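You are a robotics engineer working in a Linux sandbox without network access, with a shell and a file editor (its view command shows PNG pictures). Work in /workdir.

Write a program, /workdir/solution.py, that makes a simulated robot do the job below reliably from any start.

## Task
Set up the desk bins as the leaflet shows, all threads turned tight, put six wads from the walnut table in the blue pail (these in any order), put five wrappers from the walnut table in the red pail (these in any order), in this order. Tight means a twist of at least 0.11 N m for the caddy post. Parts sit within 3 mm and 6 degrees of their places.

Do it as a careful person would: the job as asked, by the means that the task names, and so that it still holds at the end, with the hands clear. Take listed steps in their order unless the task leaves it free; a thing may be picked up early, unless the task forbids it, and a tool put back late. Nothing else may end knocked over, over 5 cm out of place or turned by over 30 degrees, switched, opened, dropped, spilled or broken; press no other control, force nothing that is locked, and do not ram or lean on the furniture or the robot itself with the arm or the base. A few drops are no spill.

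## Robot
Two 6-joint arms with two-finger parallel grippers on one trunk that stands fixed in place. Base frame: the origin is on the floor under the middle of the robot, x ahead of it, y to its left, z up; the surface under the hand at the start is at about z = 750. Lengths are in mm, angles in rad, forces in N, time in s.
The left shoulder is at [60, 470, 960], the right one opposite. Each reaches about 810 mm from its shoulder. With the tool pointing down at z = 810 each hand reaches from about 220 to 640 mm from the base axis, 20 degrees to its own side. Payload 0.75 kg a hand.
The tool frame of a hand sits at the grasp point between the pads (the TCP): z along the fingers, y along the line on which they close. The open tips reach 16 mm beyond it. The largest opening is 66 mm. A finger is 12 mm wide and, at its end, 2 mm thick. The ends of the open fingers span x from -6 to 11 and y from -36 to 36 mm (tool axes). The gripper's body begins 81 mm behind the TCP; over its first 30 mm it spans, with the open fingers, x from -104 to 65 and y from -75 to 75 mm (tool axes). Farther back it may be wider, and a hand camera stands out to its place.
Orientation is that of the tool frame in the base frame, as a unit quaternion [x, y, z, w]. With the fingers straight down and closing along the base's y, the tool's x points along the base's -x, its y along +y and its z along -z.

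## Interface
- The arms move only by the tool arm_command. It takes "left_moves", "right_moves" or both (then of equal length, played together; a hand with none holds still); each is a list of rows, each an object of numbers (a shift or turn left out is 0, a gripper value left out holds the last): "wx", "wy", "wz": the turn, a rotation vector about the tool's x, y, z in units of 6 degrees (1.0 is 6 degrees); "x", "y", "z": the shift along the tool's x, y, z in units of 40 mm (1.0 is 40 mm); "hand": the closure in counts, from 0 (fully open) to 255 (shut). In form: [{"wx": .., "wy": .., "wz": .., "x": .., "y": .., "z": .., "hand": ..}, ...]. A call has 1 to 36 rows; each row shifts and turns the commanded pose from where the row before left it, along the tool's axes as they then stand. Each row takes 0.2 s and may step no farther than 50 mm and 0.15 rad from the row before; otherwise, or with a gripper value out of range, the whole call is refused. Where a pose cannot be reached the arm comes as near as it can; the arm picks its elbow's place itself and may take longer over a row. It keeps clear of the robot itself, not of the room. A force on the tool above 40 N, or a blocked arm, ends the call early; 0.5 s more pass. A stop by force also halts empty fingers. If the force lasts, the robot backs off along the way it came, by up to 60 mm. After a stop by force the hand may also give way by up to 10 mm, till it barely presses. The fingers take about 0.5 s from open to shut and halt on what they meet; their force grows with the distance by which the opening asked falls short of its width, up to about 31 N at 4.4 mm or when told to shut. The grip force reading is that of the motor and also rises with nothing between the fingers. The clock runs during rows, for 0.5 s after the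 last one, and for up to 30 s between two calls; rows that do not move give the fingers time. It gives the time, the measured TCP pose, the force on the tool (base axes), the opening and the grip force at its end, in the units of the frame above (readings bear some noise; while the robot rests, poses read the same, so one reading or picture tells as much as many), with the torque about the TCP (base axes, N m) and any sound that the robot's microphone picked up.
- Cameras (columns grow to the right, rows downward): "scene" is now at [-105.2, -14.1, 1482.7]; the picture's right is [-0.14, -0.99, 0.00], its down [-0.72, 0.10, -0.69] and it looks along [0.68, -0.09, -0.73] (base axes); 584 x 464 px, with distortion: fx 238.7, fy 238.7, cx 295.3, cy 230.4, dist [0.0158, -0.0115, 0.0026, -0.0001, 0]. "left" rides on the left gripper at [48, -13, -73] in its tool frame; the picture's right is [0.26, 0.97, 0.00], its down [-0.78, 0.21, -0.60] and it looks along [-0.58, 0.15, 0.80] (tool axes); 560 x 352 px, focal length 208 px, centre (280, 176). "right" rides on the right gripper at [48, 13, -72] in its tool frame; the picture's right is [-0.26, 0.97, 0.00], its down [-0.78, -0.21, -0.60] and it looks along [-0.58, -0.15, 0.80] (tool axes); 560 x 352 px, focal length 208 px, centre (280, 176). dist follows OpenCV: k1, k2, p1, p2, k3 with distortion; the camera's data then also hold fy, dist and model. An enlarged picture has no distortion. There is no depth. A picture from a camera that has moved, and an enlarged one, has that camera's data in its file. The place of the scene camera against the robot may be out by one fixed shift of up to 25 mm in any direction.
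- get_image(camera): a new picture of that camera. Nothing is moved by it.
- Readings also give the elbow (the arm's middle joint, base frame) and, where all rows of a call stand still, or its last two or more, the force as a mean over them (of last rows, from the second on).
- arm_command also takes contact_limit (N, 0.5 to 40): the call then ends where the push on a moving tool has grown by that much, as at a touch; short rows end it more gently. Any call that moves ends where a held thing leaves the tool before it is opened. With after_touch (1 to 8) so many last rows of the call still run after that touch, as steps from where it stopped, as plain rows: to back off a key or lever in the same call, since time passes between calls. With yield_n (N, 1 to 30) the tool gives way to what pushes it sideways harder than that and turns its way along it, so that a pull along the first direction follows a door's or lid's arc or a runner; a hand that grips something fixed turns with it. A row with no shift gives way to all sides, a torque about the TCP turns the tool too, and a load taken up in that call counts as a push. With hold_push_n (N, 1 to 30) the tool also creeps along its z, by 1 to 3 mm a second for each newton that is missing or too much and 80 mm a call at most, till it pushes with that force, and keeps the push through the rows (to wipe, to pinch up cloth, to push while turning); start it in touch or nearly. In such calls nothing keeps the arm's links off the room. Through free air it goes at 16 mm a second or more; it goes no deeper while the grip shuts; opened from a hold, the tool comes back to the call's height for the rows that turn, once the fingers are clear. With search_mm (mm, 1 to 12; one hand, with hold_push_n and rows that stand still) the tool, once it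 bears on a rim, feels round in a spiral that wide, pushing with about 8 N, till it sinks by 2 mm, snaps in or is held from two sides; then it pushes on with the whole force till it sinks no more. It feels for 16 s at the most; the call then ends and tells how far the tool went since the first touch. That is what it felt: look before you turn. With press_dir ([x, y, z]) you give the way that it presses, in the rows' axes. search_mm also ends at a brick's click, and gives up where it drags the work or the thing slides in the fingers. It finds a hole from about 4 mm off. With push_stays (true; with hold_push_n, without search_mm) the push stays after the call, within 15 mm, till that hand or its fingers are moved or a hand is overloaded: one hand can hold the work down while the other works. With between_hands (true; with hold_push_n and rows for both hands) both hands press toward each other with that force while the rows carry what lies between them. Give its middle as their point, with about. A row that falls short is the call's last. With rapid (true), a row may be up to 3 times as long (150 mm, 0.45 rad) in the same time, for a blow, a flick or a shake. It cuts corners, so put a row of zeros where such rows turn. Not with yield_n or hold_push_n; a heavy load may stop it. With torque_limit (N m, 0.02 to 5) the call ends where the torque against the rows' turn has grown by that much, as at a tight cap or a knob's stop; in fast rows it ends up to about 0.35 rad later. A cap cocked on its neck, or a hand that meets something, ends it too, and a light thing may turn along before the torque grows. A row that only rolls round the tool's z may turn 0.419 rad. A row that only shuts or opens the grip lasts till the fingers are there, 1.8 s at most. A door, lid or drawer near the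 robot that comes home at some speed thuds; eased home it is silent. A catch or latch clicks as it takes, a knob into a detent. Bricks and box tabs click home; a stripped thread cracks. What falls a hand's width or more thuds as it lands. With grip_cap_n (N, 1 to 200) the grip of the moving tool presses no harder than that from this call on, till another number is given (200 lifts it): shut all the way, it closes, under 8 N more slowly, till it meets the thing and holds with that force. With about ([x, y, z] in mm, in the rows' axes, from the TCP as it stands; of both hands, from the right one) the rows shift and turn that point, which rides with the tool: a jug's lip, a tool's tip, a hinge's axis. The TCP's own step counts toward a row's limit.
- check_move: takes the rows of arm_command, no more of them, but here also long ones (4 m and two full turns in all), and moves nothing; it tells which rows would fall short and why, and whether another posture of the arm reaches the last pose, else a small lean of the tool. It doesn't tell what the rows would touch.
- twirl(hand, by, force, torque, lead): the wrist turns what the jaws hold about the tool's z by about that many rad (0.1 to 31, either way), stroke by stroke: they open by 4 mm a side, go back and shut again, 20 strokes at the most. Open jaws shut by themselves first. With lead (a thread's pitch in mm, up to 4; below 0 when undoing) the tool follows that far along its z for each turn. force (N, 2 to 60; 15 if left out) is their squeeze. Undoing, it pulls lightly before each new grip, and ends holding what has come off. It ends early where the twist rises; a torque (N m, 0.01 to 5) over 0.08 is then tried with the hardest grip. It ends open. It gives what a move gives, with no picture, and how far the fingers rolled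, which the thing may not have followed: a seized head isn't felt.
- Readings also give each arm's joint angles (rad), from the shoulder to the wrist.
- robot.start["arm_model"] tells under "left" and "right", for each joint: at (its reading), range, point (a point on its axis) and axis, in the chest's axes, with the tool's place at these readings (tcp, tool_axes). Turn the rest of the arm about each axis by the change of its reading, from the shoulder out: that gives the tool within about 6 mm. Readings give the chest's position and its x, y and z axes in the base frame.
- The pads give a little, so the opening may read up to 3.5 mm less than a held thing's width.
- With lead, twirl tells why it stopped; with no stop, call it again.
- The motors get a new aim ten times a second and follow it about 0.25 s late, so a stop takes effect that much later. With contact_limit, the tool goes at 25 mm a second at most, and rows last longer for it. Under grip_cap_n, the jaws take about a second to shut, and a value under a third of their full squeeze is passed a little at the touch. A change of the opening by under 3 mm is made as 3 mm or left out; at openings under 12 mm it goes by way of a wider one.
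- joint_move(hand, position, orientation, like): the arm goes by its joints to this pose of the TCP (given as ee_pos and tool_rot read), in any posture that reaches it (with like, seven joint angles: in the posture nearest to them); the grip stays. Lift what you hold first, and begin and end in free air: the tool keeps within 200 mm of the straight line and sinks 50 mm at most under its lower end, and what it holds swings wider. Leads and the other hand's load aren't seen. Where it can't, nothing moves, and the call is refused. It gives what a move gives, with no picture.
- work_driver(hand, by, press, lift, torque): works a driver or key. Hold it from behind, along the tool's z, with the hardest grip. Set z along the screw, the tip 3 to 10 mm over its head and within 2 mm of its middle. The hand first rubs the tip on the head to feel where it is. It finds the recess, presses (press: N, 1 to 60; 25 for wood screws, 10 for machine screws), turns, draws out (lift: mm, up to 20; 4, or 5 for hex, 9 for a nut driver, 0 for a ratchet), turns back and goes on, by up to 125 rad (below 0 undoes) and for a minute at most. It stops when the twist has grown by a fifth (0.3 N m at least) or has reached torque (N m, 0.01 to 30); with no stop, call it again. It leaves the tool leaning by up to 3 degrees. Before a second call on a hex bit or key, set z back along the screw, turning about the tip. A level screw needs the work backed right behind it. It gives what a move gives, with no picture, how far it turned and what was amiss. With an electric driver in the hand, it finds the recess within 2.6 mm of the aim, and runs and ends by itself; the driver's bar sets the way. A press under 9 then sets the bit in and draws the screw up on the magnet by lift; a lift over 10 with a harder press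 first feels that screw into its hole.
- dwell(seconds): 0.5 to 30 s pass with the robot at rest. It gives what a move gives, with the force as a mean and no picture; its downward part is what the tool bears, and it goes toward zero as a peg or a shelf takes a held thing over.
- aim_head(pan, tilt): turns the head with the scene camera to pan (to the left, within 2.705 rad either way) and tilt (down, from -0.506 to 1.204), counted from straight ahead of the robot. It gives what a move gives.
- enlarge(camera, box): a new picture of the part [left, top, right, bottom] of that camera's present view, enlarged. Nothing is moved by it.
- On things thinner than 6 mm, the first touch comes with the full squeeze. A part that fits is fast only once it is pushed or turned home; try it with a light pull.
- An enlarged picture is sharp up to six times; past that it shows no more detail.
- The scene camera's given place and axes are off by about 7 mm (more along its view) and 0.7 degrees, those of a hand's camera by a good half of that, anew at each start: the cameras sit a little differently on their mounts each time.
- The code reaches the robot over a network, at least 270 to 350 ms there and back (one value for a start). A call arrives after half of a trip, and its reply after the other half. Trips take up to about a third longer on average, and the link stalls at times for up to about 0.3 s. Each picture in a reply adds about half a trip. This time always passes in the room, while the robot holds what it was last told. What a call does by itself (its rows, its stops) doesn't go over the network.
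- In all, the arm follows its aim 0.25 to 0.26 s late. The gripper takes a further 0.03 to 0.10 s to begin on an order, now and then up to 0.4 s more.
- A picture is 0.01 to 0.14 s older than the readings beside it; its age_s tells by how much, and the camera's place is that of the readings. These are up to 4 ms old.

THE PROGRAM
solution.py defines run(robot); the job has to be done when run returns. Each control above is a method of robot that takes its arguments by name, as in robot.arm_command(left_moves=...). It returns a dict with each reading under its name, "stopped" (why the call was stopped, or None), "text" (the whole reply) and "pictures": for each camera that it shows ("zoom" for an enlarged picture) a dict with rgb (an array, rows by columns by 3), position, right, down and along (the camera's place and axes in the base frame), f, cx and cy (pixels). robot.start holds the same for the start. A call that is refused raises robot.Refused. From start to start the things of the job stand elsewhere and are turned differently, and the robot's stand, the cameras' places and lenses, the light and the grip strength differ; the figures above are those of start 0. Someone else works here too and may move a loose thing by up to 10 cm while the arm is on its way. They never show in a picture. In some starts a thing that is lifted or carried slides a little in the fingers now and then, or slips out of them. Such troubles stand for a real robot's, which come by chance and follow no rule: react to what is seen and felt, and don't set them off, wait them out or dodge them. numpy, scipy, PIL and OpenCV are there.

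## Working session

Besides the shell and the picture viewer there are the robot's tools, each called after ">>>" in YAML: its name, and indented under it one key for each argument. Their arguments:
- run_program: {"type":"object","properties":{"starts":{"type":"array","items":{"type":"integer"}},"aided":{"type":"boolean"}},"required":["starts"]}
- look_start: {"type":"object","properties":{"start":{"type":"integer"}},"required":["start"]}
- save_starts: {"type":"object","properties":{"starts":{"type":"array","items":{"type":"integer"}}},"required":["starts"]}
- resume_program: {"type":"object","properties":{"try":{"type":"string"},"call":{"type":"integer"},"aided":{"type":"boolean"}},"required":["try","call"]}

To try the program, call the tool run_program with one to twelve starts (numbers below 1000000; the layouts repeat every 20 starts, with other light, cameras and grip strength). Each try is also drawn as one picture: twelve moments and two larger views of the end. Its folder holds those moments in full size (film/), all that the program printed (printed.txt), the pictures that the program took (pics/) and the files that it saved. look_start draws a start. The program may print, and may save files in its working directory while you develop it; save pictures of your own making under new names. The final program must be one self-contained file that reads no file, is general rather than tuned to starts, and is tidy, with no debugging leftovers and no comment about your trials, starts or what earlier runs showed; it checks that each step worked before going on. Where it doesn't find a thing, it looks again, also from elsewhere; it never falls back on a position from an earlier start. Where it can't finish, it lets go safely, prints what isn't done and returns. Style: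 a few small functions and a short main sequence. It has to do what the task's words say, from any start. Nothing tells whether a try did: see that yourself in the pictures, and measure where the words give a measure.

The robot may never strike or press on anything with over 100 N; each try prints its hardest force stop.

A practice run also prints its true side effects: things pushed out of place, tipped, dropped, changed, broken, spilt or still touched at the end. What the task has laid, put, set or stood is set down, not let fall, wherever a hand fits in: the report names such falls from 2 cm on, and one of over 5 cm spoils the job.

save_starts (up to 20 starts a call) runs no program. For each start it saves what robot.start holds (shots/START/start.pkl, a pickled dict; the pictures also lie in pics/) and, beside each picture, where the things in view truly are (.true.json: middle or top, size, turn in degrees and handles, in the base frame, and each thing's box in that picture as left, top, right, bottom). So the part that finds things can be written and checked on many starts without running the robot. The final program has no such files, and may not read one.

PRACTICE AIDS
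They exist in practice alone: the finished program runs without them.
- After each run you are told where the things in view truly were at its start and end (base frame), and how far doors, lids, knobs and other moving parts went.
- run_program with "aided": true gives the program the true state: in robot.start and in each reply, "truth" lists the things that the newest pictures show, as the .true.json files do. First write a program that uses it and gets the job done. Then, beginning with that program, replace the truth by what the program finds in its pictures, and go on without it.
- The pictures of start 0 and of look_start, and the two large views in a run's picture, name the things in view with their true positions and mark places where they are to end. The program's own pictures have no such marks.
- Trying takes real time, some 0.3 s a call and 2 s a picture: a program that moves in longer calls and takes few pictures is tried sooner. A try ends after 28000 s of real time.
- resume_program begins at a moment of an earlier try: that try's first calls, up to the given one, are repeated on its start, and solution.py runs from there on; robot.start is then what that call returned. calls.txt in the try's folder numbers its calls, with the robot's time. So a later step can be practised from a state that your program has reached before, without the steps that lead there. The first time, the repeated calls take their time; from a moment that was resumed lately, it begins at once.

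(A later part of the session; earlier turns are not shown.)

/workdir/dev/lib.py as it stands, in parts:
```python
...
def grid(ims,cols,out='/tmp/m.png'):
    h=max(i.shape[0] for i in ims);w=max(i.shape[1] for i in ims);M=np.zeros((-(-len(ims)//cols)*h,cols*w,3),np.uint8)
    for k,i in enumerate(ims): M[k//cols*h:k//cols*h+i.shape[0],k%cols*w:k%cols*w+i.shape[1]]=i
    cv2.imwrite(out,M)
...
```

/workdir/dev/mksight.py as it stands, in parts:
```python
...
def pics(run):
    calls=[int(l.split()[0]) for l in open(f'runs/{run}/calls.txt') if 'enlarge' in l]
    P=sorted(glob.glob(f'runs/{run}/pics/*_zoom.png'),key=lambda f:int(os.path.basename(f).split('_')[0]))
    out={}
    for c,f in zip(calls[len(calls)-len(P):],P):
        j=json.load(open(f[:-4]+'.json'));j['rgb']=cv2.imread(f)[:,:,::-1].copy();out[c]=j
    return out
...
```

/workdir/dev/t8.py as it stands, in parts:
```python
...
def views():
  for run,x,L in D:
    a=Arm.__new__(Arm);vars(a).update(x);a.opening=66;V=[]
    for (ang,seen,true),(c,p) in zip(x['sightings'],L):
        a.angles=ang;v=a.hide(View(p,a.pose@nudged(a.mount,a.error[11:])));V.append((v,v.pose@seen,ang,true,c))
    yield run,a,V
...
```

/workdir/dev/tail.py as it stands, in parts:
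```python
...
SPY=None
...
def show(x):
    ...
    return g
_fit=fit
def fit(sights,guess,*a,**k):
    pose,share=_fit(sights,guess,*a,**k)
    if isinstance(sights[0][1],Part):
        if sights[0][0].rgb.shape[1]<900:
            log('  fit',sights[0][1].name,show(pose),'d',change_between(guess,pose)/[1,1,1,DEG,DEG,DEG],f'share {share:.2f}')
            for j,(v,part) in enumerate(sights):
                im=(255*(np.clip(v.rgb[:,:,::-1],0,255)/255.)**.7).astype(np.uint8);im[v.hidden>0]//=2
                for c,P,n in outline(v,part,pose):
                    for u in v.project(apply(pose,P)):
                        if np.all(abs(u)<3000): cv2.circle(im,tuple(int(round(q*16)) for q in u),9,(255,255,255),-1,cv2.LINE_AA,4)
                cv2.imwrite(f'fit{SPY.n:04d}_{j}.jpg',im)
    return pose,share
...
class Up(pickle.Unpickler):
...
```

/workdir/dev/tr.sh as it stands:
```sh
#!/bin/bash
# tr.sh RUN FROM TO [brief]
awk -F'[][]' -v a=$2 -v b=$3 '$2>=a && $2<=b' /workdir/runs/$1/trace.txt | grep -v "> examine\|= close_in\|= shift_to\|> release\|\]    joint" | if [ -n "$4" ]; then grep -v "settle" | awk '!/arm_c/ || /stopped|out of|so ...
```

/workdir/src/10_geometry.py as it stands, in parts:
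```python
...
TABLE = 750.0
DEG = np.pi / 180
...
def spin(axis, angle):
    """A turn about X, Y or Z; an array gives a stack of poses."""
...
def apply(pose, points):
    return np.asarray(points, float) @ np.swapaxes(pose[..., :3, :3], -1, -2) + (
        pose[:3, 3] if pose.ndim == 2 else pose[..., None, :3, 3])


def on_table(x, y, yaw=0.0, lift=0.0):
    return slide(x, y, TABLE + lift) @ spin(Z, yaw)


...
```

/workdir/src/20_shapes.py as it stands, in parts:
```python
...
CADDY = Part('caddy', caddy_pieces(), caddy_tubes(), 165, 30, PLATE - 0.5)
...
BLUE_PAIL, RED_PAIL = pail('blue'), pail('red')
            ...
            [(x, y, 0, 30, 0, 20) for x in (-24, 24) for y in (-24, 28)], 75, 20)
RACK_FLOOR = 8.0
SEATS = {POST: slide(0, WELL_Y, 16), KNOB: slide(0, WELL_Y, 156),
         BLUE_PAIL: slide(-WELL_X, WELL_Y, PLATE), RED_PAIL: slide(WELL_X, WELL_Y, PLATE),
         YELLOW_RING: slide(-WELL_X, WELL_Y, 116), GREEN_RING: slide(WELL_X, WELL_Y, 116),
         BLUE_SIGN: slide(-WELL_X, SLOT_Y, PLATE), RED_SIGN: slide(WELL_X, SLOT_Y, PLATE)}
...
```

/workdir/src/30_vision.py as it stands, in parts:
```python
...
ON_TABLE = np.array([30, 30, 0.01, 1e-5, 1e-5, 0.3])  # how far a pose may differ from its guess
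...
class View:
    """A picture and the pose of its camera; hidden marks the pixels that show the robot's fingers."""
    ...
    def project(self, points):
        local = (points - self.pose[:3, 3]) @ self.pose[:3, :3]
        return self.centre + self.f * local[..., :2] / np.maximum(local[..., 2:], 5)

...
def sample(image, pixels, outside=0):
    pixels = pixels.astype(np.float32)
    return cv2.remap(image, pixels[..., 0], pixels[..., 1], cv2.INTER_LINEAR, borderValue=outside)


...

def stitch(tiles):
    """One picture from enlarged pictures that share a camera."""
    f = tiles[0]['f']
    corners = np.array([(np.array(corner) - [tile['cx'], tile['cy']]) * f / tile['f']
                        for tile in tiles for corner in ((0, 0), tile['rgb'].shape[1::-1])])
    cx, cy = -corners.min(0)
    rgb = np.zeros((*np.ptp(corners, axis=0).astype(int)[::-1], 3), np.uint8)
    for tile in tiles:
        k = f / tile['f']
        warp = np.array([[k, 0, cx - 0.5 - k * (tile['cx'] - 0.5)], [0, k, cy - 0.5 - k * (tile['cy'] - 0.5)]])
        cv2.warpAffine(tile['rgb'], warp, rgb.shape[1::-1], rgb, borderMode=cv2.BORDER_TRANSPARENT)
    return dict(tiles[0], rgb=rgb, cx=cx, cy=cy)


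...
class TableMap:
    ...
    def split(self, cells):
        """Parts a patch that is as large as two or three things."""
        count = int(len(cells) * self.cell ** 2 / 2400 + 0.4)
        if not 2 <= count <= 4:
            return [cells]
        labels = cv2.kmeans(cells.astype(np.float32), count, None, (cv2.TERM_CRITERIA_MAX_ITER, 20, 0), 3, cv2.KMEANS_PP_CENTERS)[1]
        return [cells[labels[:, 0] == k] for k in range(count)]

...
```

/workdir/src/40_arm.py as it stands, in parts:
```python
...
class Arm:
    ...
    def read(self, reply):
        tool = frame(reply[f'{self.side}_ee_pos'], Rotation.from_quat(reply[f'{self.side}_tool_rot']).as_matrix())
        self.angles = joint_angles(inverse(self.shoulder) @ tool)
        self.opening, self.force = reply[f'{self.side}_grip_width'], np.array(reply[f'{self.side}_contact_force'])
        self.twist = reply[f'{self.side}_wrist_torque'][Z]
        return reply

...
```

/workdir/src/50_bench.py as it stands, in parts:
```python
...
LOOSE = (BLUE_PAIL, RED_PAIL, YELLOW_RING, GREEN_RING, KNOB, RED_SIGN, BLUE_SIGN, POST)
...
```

```bash
cd /workdir && W=170 dev/tr.sh 036_start3 256 360 | grep -v "arm_c . n=11 \|> push_down" | head -120; grep checkpoint runs/036_start3/trace.txt
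```

```text
[260] fit caddy <[345.7 7.6 750. ] y-86.8 t0.0> d [-0. -0. 0. 0. -0. -0.] share 0.96
[260] > pick_for knob . left a(12, 4, 4)
[260] > close_in left knob . <[ 0. 0. 24.] y90.0 t10.0>
[261] arm_c l n=12 p=[573.5 504.3 840.5] F=[-5.7 -0.4 -0.7] w=66.0 t=545.6
[262] fit knob <[588.5 494. 750. ] y-0.0 t0.0> d [-0.9 -1.2 0. -0. -0. -0. ] share 1.00
[262] = examine left knob -> True 0.0s
[263] arm_c l n=1 p=[575.8 504.1 840.1] F=[-5.5 0. 0.7] w=62.0 t=547.7
[264] arm_c l n=4 p=[574.9 495.9 800.1] F=[0.3 0.8 1.7] w=62.0 t=549.3
[264] settle [-0.9 -0.9 -1.5 0.1 -0.2 0.1] -> [-0.9 -0.9 -1.5 0.1 -0.2 0.1] 0
[265] arm_c l n=4 {'contact_limit': 10} p=[577. 491.6 773.7] F=[-3. 0.3 1.7] w=62.0 t=551.2
[266] arm_c l n=1 {'grip_cap_n': 200} p=[577. 491.4 773.5] F=[-2. -0.2 1.4] w=36.7 t=553.0
[267] arm_c l n=5 p=[575.9 492.2 784. ] F=[ 2.4 0.2 -2.6] w=36.7 t=554.8
[267] = pick_for knob . left a(12, 4, 4) -> <[359.7 8.3 906. ] y93.2 t0.0> 0.2s
[267] > put_in left <[359.7 8.3 906. ] y93.2 t0.0> 11 6
[268] arm_c l n=27 p=[344.3 10.7 959.9] F=[0.4 0.1 1.7] w=36.7 t=561.1
[270] fit knob <[359.6 11.5 932.9] y92.8 t0.7> d [ 1.1 2.1 -3.1 -0.3 -0.1 0. ] share 0.58
[272] fit caddy <[345.7 7.6 750. ] y-86.8 t0.0> d [-0.1 -0. 0. 0. 0. 0. ] share 0.93
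[273] arm_c l n=1 p=[343. 8.3 952.5] F=[-2.9 7.1 -1.7] w=36.7 t=564.2
[273] settle [-0.6 0.8 0. 0.2 0.1 0. ] -> [-0.6 0.8 0. 0.2 0.1 0. ] 0
[274] arm_c l n=2 p=[342.8 8.2 944.9] F=[ 0.5 -0.7 0.9] w=36.7 t=565.6
[275] arm_c l n=4 p=[343.6 7.2 941.3] F=[-0.3 0. 15.2] w=36.7 t=567.2
[276] arm_c l n=3 p=[343.5 7.1 941.2] F=[-3.7 5.4 15.4] w=36.7 t=568.6
[276] = push_down left <[359.6 8.3 906. ] y93.2 t0.0> 3 6 -> 9.72 0.0s
[277] arm_c l n=5 p=[342.6 7.8 945.8] F=[-3.7 4.9 -2.2] w=36.5 t=570.4
[278] arm_c l n=1 p=[345. 8.9 946. ] F=[-2.5 5.1 0. ] w=36.5 t=571.5
[279] arm_c l n=5 p=[345.6 7.6 934.4] F=[ 1.7 -1.3 1.4] w=36.5 t=573.3
[280] arm_c l n=1 p=[345.7 7.5 930.9] F=[-0.2 2.4 1.1] w=36.5 t=574.4
[280] = push_down left <[361.6 8.3 906. ] y93.2 t0.0> 3 6 -> -0.62 0.0s
[280] = put_in left <[359.7 8.3 906. ] y93.2 t0.0> 11 6 -> <[361.6 8.3 906. ] y93.2 t0.0> 0.4s
[281] arm_c l n=4 p=[345.8 7.4 930.8] F=[ 4.8 -7.2 2.5] w=36.5 t=576.1
[282] arm_c l n=8 p=[345.6 7.9 930.2] F=[ 3.1 -5.3 18.9] w=36.5 t=578.5
[282] = push_down left <[361.6 8.3 906. ] y93.2 t0.0> 0 22 -> -1.34 0.0s
[283] arm_c l n=2 p=[345.7 7.7 930.5] F=[ 2.9 -4.4 4. ] w=36.5 t=579.7
[284] arm_c l n=1 p=[345.6 7.6 930.7] F=[ 1.1 -1.3 0.1] w=61.6 t=582.2
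[285] arm_c l n=4 p=[338.4 8.2 971.7] F=[ 0.8 -1.5 -2.4] w=61.6 t=583.8
[286] arm_c l n=16 p=[ 282.7 520.5 1077.6] F=[2.3 0.6 1.8] w=61.6 t=587.9
[291] fit caddy <[345.6 7.7 750. ] y-86.8 t0.0> d [-0.1 0.2 0. 0. -0. 0. ] share 0.92
[291] checkpoint knob 291
[291] > pick_for blue pail . left a(12, 4, 4)
[291] > close_in left blue pail . <[-48.7 -28.1 113. ] y120.0 t4.4>
[292] arm_c l n=1 p=[ 279.7 519.5 1077.3] F=[-0.1 0.1 0. ] w=65.6 t=593.0
[294] fit blue pail <[652.8 373.7 750. ] y0.0 t0.0> d [ 0.2 0.4 0. 0. 0. -0. ] share 0.86
[294] = examine left blue pail -> True 0.0s
[295] arm_c l n=1 p=[582.9 342.2 932. ] F=[-6.5 2. -0.9] w=29.7 t=597.7
[296] arm_c l n=4 p=[587.1 342.7 889.9] F=[ 0.1 -0.7 2.3] w=29.7 t=599.3
[296] settle [-1.4 -0.1 -0.6 -0. -0.1 0.1] -> [-1.4 -0.1 -0.6 -0. -0.1 0.1] 0
[297] arm_c l n=4 {'contact_limit': 10} p=[589.2 344.2 862.4] F=[-0.3 0.7 1.2] w=29.7 t=601.3
[298] arm_c l n=1 {'grip_cap_n': 200} p=[589. 344.5 861.8] F=[-1. 0.3 4.2] w=2.9 t=602.5
[299] arm_c l n=6 p=[586.4 345.3 871.5] F=[ 1.2 -0.5 -3.6] w=2.9 t=604.5
[299] = pick_for blue pail . left a(12, 4, 4) -> <[355.2 88.4 758. ] y-26.8 t0.0> 0.2s
[299] > put_in left <[355.2 88.4 758. ] y-26.8 t0.0> 22.00
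[300] arm_c l n=27 p=[281.9 100.3 907.7] F=[ 0.5 -0.4 1.1] w=2.9 t=610.8
[302] fit blue pail <[349.7 107.4 794.7] y-26.8 t2.7> d [-3.4 4.2 0.1 0.5 2.3 -0. ] share 0.69
[304] fit caddy <[345.5 7.7 750. ] y-86.7 t0.0> d [-0.1 -0. 0. 0. -0. 0.1] share 0.93
[305] arm_c l n=2 p=[280.5 84.2 898.4] F=[-1.9 2.5 -0.6] w=2.9 t=614.2
[305] settle [-0.8 0.5 -1.2 0. 0.2 -0.2] -> [-0.8 0.5 -1.2 0. 0.2 -0.2] 0
[306] arm_c l n=3 p=[280.7 85.5 891.6] F=[0.1 0.4 1.6] w=2.9 t=615.7
[307] arm_c l n=4 p=[280.4 84.8 879.9] F=[ 0. -0.1 1.5] w=2.9 t=617.4
[308] arm_c l n=2 p=[280.7 85.3 879.7] F=[ 0.8 0.7 -1.4] w=2.9 t=618.6
[308] = push_down left <[354.9 88.4 758. ] y-26.7 t0.0> 14.00 3 -> 12.13 0.0s
[308] = put_in left <[355.2 88.4 758. ] y-26.8 t0.0> 22.00 -> <[354.9 88.4 758. ] y-26.7 t0.0> 0.3s
[309] arm_c l n=7 p=[281.3 83.7 869.9] F=[-1.2 1.6 7.8] w=2.9 t=620.8
[310] arm_c l n=1 p=[281.3 82.7 869.9] F=[-0.6 -1.6 13. ] w=2.9 t=621.8
[310] = push_down left <[354.9 88.4 758. ] y-26.7 t0.0> 0 2 -> 2.40 0.0s
[311] arm_c l n=1 p=[281.1 82.6 870. ] F=[ 0.9 -1.3 1.2] w=2.9 t=622.9
[312] arm_c l n=1 p=[280.5 83. 870.1] F=[-0.1 0.7 -0.4] w=29.9 t=624.1
[313] arm_c l n=4 p=[273.7 83.6 913.2] F=[-0.1 -0.8 -1.9] w=29.9 t=625.8
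[314] arm_c l n=14 p=[ 281.2 520.6 1079.7] F=[2.5 0.6 1.6] w=29.9 t=629.4
[319] fit caddy <[345.6 7.6 750. ] y-86.7 t0.0> d [ 0.1 -0.1 0. 0. -0. -0. ] share 0.84
[320] checkpoint blue pail 320
[320] > pick_for red pail . right a(12, 4, 4)
[320] > close_in right red pail . <[ -0. -56.2 113. ] y-2.5 t30.3>
[321] arm_c r n=1 p=[ 279.5 -519.8 1076.8] F=[1.2 0.3 0.9] w=65.6 t=635.0
[322] arm_c r n=24 p=[ 650.3 -226.2 925.9] F=[-6.2 -3.1 0. ] w=65.6 t=640.7
[323] fit red pail <[ 701.8 -158.8 750. ] y-0.0 t0.0> d [ 1.5 0.6 0. -0. -0. -0. ] share 0.99
[323] = examine right red pail -> True 0.0s
[324] arm_c r n=1 p=[ 652. -225.7 927.2] F=[-7.4 -3.1 -1.1] w=29.7 t=642.5
[325] arm_c r n=4 p=[ 672.4 -222.8 888. ] F=[-6.5 -3.2 0.1] w=29.7 t=644.0
[325] settle [-0.6 -0.6 1. 0.1 0. -0.4] -> [-0.6 -0.6 1. 0.1 0. -0.4] 0
[326] arm_c r n=4 {'contact_limit': 10} p=[ 686. -221. 864.2] F=[-9.3 -3.9 0. ] w=29.7 t=646.0
[327] arm_c r n=1 {'grip_cap_n': 200} p=[ 687.1 -220.3 864.3] F=[-8.9 -3.5 0.5] w=3.5 t=647.2
[328] arm_c r n=6 p=[ 685.9 -221.5 871.8] F=[ 1. 0.5 -3.7] w=3.5 t=649.3
[328] = pick_for red pail . right a(12, 4, 4) -> <[364.1 -71.5 758. ] y93.3 t0.0> 0.2s
[328] > put_in right <[364.1 -71.5 758. ] y93.3 t0.0> 22.00
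[329] arm_c r n=36 p=[ 456.8 -99.3 1005.1] F=[6.5 4.4 0. ] w=3.5 t=657.5
[330] arm_c r n=10 p=[407.8 -86. 908.3] F=[0.2 0.1 0.3] w=3.5 t=660.3
[332] fit red pail <[363.9 -79.9 793.8] y93.6 t1.0> d [-0.9 5.7 0.9 0.7 0.9 0. ] share 0.90
[334] fit caddy <[345.5 7.6 750. ] y-86.8 t0.0> d [-0.1 0. -0. 0. 0. -0. ] share 0.74
[335] arm_c r n=1 p=[403.9 -77.2 903.4] F=[-3.4 -1.8 0.5] w=3.5 t=663.3
[336] settle [-2.1 -0.9 -1.6 -0.1 -0.1 0.3] -> [-0.4 -0.6 0.2 -0.3 -0.3 0. ] 1
[337] arm_c r n=3 p=[406.9 -77.6 897.6] F=[0.2 1. 1. ] w=3.5 t=667.8
[338] arm_c r n=4 p=[405.7 -76.3 886.2] F=[1.2 0.3 1.1] w=3.5 t=669.5
[339] arm_c r n=2 p=[405.8 -77.7 885.2] F=[ 2.5 2.1 -0.9] w=3.5 t=670.7
[339] = push_down right <[364. -71.5 758. ] y93.2 t0.0> 14.00 3 -> 12.30 0.0s
[339] = put_in right <[364.1 -71.5 758. ] y93.3 t0.0> 22.00 -> <[364. -71.5 758. ] y93.2 t0.0> 0.4s
[340] arm_c r n=6 p=[407. -77.2 873.8] F=[1. 0.5 4. ] w=3.5 t=672.7
[341] arm_c r n=1 p=[407.2 -77.3 873.7] F=[1. 1. 4.9] w=3.5 t=673.9
[341] = push_down right <[364. -71.5 758. ] y93.2 t0.0> 0 2 -> 0.75 0.0s
[342] arm_c r n=1 p=[407.4 -77.2 873.7] F=[-0.1 1.3 0.7] w=3.5 t=674.9
[343] arm_c r n=1 p=[407.4 -77.2 873.8] F=[ 0.4 0.1 -0.3] w=30.6 t=676.1
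[344] arm_c r n=4 p=[412.3 -99.8 912.7] F=[ 4.3 3.5 -1.2] w=30.6 t=677.8
[345] arm_c r n=14 p=[ 281. -518.3 1080.5] F=[ 2.7 -1.2 1.6] w=30.6 t=681.5
[350] fit caddy <[345.5 7.6 750. ] y-86.8 t0.0> d [ 0. -0.1 0. 0. 0. -0. ] share 0.74
[351] checkpoint red pail 351
[291] checkpoint knob 291
[320] checkpoint blue pail 320
[351] checkpoint red pail 351
```

```bash
cd /workdir && W=520 python3 dev/pic.py 036_start3:320,351,f350,f270,f262 3
```

```text
(no output)
```

View /tmp/m.png

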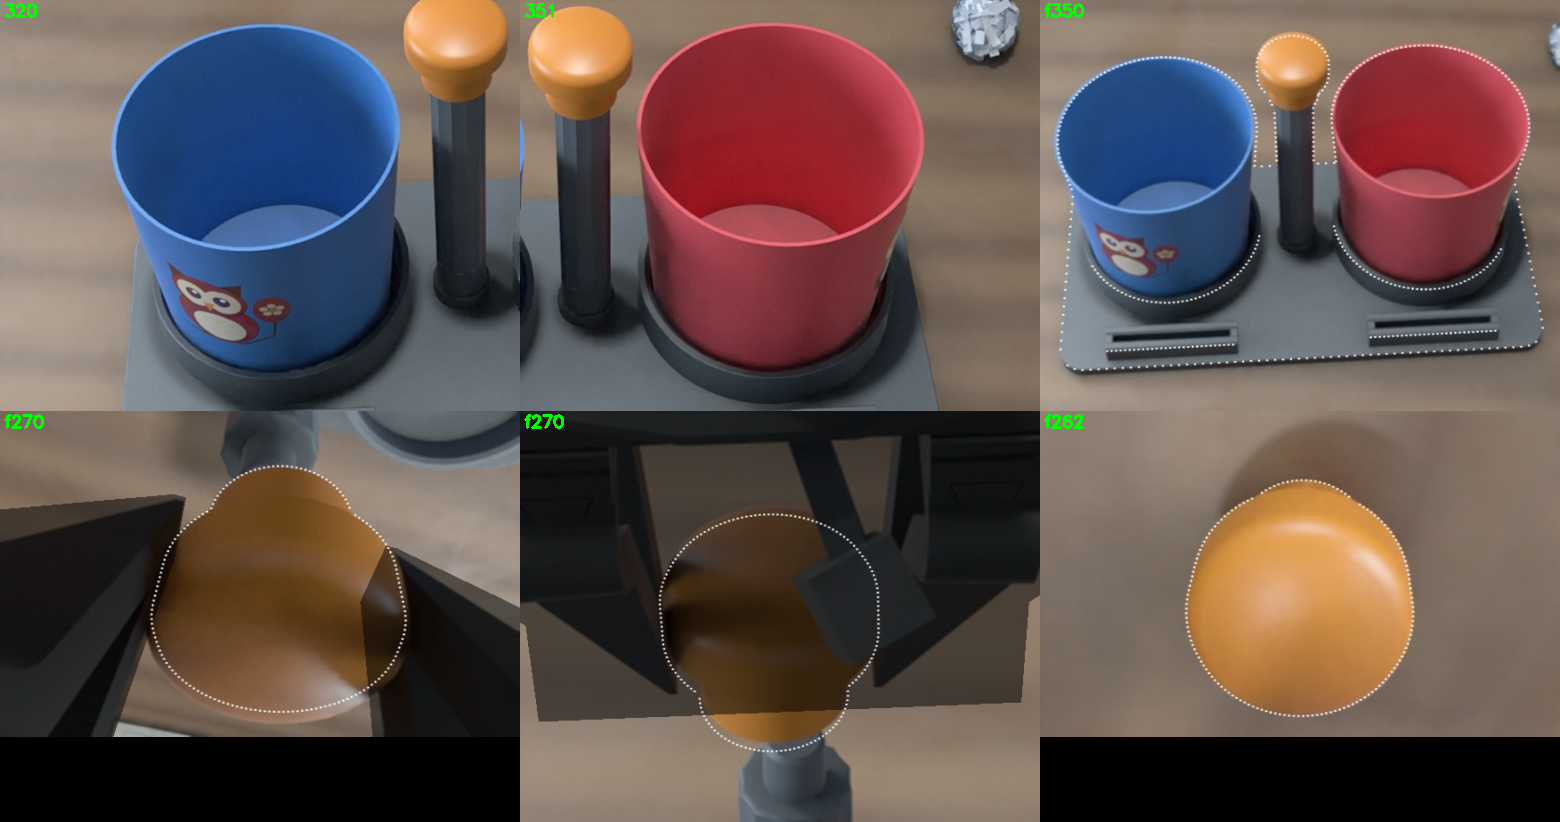

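```bash
cd /workdir && ls runs/036_start3/pics | head -30 | tr '\n' ' '; cat runs/036_start3/pics/$(ls runs/036_start3/pics | grep json | sed -n 6p) | head -c 700; echo; cat dev/mksight.py; cat dev/t10.py
```

```text
302_zoom.json 302_zoom.png 303_zoom.json 303_zoom.png 304_zoom.json 304_zoom.png 305_zoom.json 305_zoom.png 306_zoom.json 306_zoom.png 308_zoom.json 308_zoom.png 315_zoom.json 315_zoom.png 316_zoom.json 316_zoom.png 317_zoom.json 317_zoom.png 318_zoom.json 318_zoom.png 335_zoom.json 335_zoom.png 336_zoom.json 336_zoom.png 337_zoom.json 337_zoom.png 338_zoom.json 338_zoom.png 342_zoom.json 342_zoom.png {"position": [562.0, 566.3, 901.7], "right": [0.9737, 0.2245, -0.0396], "down": [0.1802, -0.6516, 0.7369], "along": [0.1396, -0.7246, -0.6749], "f": 834.9, "cx": 261.2, "cy": 448.1, "age_s": 0.108}
exec(open('/workdir/dev/lib.py').read())
import json,os
exec(open('/workdir/dev/tail.py').read().replace("open('trace.txt','w')","open('/dev/null','w')"));fit=_fit
def pics(run):
    calls=[int(l.split()[0]) for l in open(f'runs/{run}/calls.txt') if 'enlarge' in l]
    P=sorted(glob.glob(f'runs/{run}/pics/*_zoom.png'),key=lambda f:int(os.path.basename(f).split('_')[0]))
    out={}
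    for c,f in zip(calls[len(calls)-len(P):],P):
        j=json.load(open(f[:-4]+'.json'));j['rgb']=cv2.imread(f)[:,:,::-1].copy();out[c]=j
    return out
if __name__=='__main__':
  D=[]
  for run,st in (('023_start0',198),('023_start4',322),('023_start2',50),('015_start0',49),('013_start4',None),('012_start7',None)):
    fs=glob.glob(f'runs/{run}/state*.pkl')
    if not fs: continue
    d=Up(open(f'runs/{run}/state{st}.pkl' if st else fs[0],'rb')).load();P=pics(run)
    for x in d['arms']:
        x.pop('wide');x.pop('robot');L=[]
        for ang,seen,true in x['sightings']:
            cam=x['shoulder']@joint_frames(ang)[-1]@x['given_mount']
            c=min(P,key=lambda c:np.linalg.norm(np.array(P[c]['position'])-cam[:3,3]));L.append((c,P[c]))
        D.append((run,x,L))
  pickle.dump(D,open('dev/sight023.pkl','wb'));print([(r,x['side'],len(L)) for r,x,L in D])
exec(open('/workdir/dev/mksight.py').read().split("if __name__")[0])
np.set_printoptions(precision=2)
for run,c0,g0,c1,g1 in (('023_start2',10,(562.8,-166,-90),137,(343,-4,-91)),('023_start0',10,(593,-106,-89),174,(343,-4,-91)),('023_start4',10,(576,-51.5,79),297,(346,0,-90))):
    P=pics(run);cam=given({k:np.array(v) for k,v in P[c0].items()})
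    pose,sh=fit([(View(P[c0],cam),CADDY)],on_table(g0[0],g0[1],g0[2]*DEG),FREE,(10,7,4,2,1.2,1.2));flat=on_table(*pose[:2,3],yaw_of(pose))
    cam2=flat@inverse(pose)@cam
    p2,s2=fit([(View(P[c1],cam2),CADDY)],on_table(g1[0],g1[1],g1[2]*DEG),FREE,(10,7,4,2,1.2,1.2))
    p3,s3=fit([(View(P[c1],cam2),CADDY)],on_table(g1[0],g1[1],g1[2]*DEG),ON_TABLE,(10,7,4,2,1.2,1.2))
    print(run,show(pose),round(sh,2),show(p2),round(s2,2),show(p3),round(s3,2))
```

```bash
cd /workdir && python3 - <<'E'
p='dev/tail.py';s=open(p).read()
s=s.replace("""            for j,(v,part) in enumerate(sights):
                im=""","""            if DUMP and sights[0][1].name in DUMP: pickle.dump(([(v.pose,v.f,v.centre,cv2.imencode('.png',v.hidden)[1]) for v,_ in sights],guess,a,k),open(f'fit{SPY.n:04d}.pkl','wb'))
            for j,(v,part) in enumerate(sights):
                im=""").replace("_fit=fit\n","_fit=fit\nDUMP=[p.name for p in (*LOOSE,CADDY)]\n")
open(p,'w').write(s)
E
cat > dev/off.py <<'E'
exec(open('/workdir/dev/mksight.py').read().split("if __name__")[0])
np.set_printoptions(precision=2)
def state(run,n): return Up(open(f'runs/{run}/state{n}.pkl','rb')).load()
def refit_inputs(run,n,P=None):
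    V,guess,a,k=pickle.load(open(f'runs/{run}/fit{n:04d}.pkl','rb'));P=P or pics(run);views=[]
    for pose,f,c,h in V:
        j=max((q for q in P if q<=n and abs(P[q]['f']-f)<1e-6 and abs(P[q]['cx']-.5-c[0])<1e-6));v=View(P[j],pose);v.hidden=cv2.imdecode(h,0);views.append(v)
    return views,guess,a,k
E
cat > dev/t11.py <<'E'
exec(open('/workdir/dev/off.py').read())
run='036_start3';P=pics(run);d=state(run,351);ims=[]
def unwrap(v,pose):
    az,z=np.meshgrid(np.arange(-180,180,.5)*DEG,np.arange(120,0,-.5));r=49+(z-2.7)*9/117.3
    pts=np.stack([r*np.sin(az),-r*np.cos(az),z],-1)
    return sample(v.rgb,v.project(apply(pose,pts.reshape(-1,3)).reshape(pts.shape)))
for c,part,yaw in ((320,BLUE_PAIL,-105),(351,RED_PAIL,-13)):
    v=View(P[c],d['wide']['pose']);pose,sh=fit([(v,replace(part,sunk=25))],d['poses'][part],ON_TABLE);print(show(pose),sh,show(d['poses'][part]))
    ims.append((255*(unwrap(v,on_table(*pose[:2,3],(yaw)*DEG,8))[:,:,::-1]/255)**.7).astype(np.uint8))
for run,n,L in (('028_start3',50,((7,BLUE_PAIL,-84),(8,RED_PAIL,-101))),):
    P=pics(run);d=state(run,n)
    for c,part,yaw in L:
        v=View(P[c],d['wide']['pose']);pose,sh=fit([(v,part)],d['poses'][part],ON_TABLE);print(show(pose),sh)
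        ims.append((255*(unwrap(v,on_table(*pose[:2,3],yaw*DEG))[:,:,::-1]/255)**.7).astype(np.uint8))
ims=[cv2.resize(i[:,200:520],None,fx=2,fy=2) for i in ims]
for i in ims: i[:,320]=255;i[::40,300:340]=255
grid(ims,2)
E
python3 dev/t11.py
```

```text
<[355.51  90.06 758.  ] y-86.8 t0.0> 1.0 <[355.    88.22 758.  ] y-86.8 t0.0>
<[365.39 -71.68 758.  ] y-86.8 t0.0> 0.9351851851851852 <[363.97 -71.52 758.  ] y-86.8 t0.0>
<[652.76 373.42 750.  ] y-0.4 t0.0> 0.8918918918918919
<[ 700.15 -159.31  750.  ] y-4.2 t0.0> 0.984375
```

View /tmp/m.png

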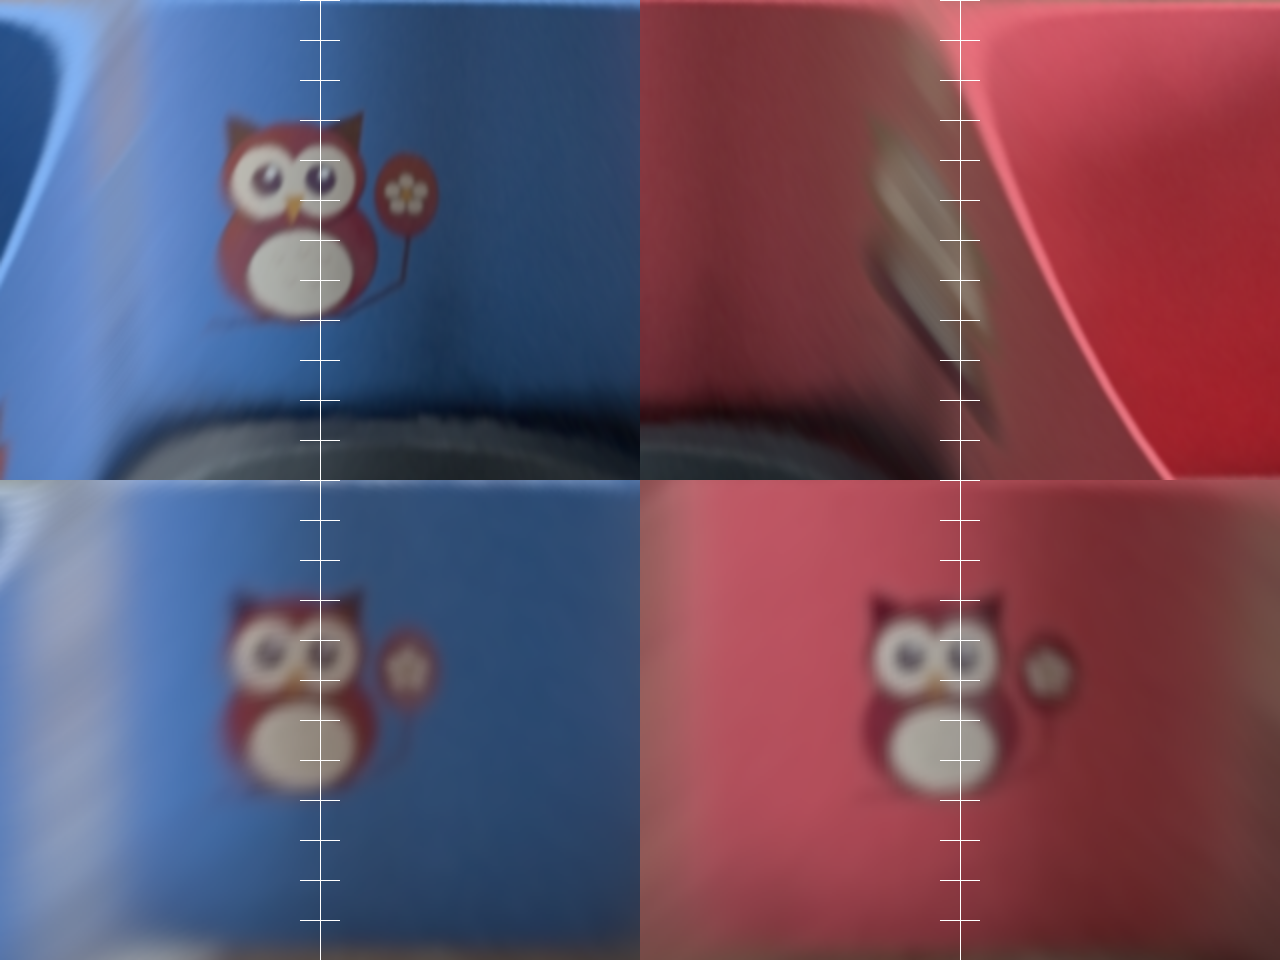

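```bash
cd /workdir && python3 - <<'E'
p='src/30_vision.py';s=open(p).read()
s=s.replace('''def stitch(tiles):''','''def find_owl(view, pose):
    """The pose of a pail with the yaw that its owl shows; None where the owl does not face the camera."""
    facing = on_table(*pose[:2, 3], np.arctan2(*(view.pose - pose)[1::-1, 3]) + np.pi / 2, pose[2, 3] - TABLE)
    degrees, z = np.meshgrid(np.arange(-75, 75.1, 0.5), np.arange(36, 92.0))
    wall = (48.8 + 0.077 * z)[..., None] * np.stack([np.sin(degrees * DEG), -np.cos(degrees * DEG), 0 * z], -1)
    rgb = sample(view.rgb, view.project(apply(facing, wall + z[..., None] * [0, 0, 1]))) + 1
    pattern = np.zeros(z.shape, np.float32)
    for middle, height, half_width, half_height, pale in OWL:
        pattern[np.hypot((degrees - middle) / half_width, (z - height) / half_height) < 1] = pale
    pattern = cv2.GaussianBlur(pattern, (0, 0), 1.5)[:, abs(degrees[0] + 5) < 18.1]
    scores = cv2.matchTemplate(rgb.min(2) / rgb.max(2), pattern, cv2.TM_CCOEFF_NORMED)[0]
    return facing @ spin(Z, (degrees[0, scores.argmax()] + 23) * DEG) if scores.max() > 0.6 else None


def stitch(tiles):''')
open(p,'w').write(s)
p='src/20_shapes.py';s=open(p).read()
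s=s.replace('''RACK_FLOOR = 8.0
''','''RACK_FLOOR = 8.0
OWL = ((-5, 52, 13, 11, 1), (-13.3, 74.5, 9, 9.5, 1), (0.8, 74.5, 9, 9.5, 1),  # belly and eyes: degrees from the pail's front,
       (-13, 75, 4, 4.5, 0.4), (0.2, 75, 4, 4.5, 0.4))  # height, half width, half height, paleness
''')
open(p,'w').write(s)
E
cat > dev/t12.py <<'E'
exec(open('/workdir/dev/off.py').read())
import re
_mt=cv2.matchTemplate
def mt(a,b,m):
    r=_mt(a,b,m);mt.s=r.max();return r
cv2.matchTemplate=mt
run='036_start3';P=pics(run);d=state(run,351)
for c,part,yaw in ((320,BLUE_PAIL,-105),(351,RED_PAIL,-13)):
    v=View(P[c],d['wide']['pose']);pose,sh=fit([(v,replace(part,sunk=25))],d['poses'][part],ON_TABLE);o=find_owl(v,pose);print(yaw,show(o),mt.s)
for run,n,yaws in (('028_start3',50,(-84,-101)),('028_start1',51,(8,101))):
    P=pics(run);d=state(run,n);v=View(stitch([P[c] for c in (11,12,13)]),d['wide']['pose'])
    for part,yaw in zip((BLUE_PAIL,RED_PAIL),yaws): o=find_owl(v,d['poses'][part]);print(yaw,show(o),mt.s)
E
python3 dev/t12.py; sed -n 5,16p runs/028_start1/calls.txt
```

```text
-105 <[355.51  90.06 758.  ] y-105.7 t0.0> 0.87768614
-13 None 0.12851822
-84 <[651.69 372.63 750.  ] y-84.8 t0.0> 0.72212046
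-101 <[ 700.43 -159.4   750.  ] y-100.4 t0.0> 0.9026242
8 None 0.0903167
101 None 0.2508509
5 9.4 s aim_head
6 9.7 s get_image
7 10.2 s enlarge
8 10.8 s enlarge
9 11.3 s enlarge
10 11.9 s enlarge
11 12.5 s enlarge
12 13.0 s enlarge
13 13.6 s enlarge
14 14.1 s enlarge
15 16.5 s arm_command
16 16.9 s enlarge
```

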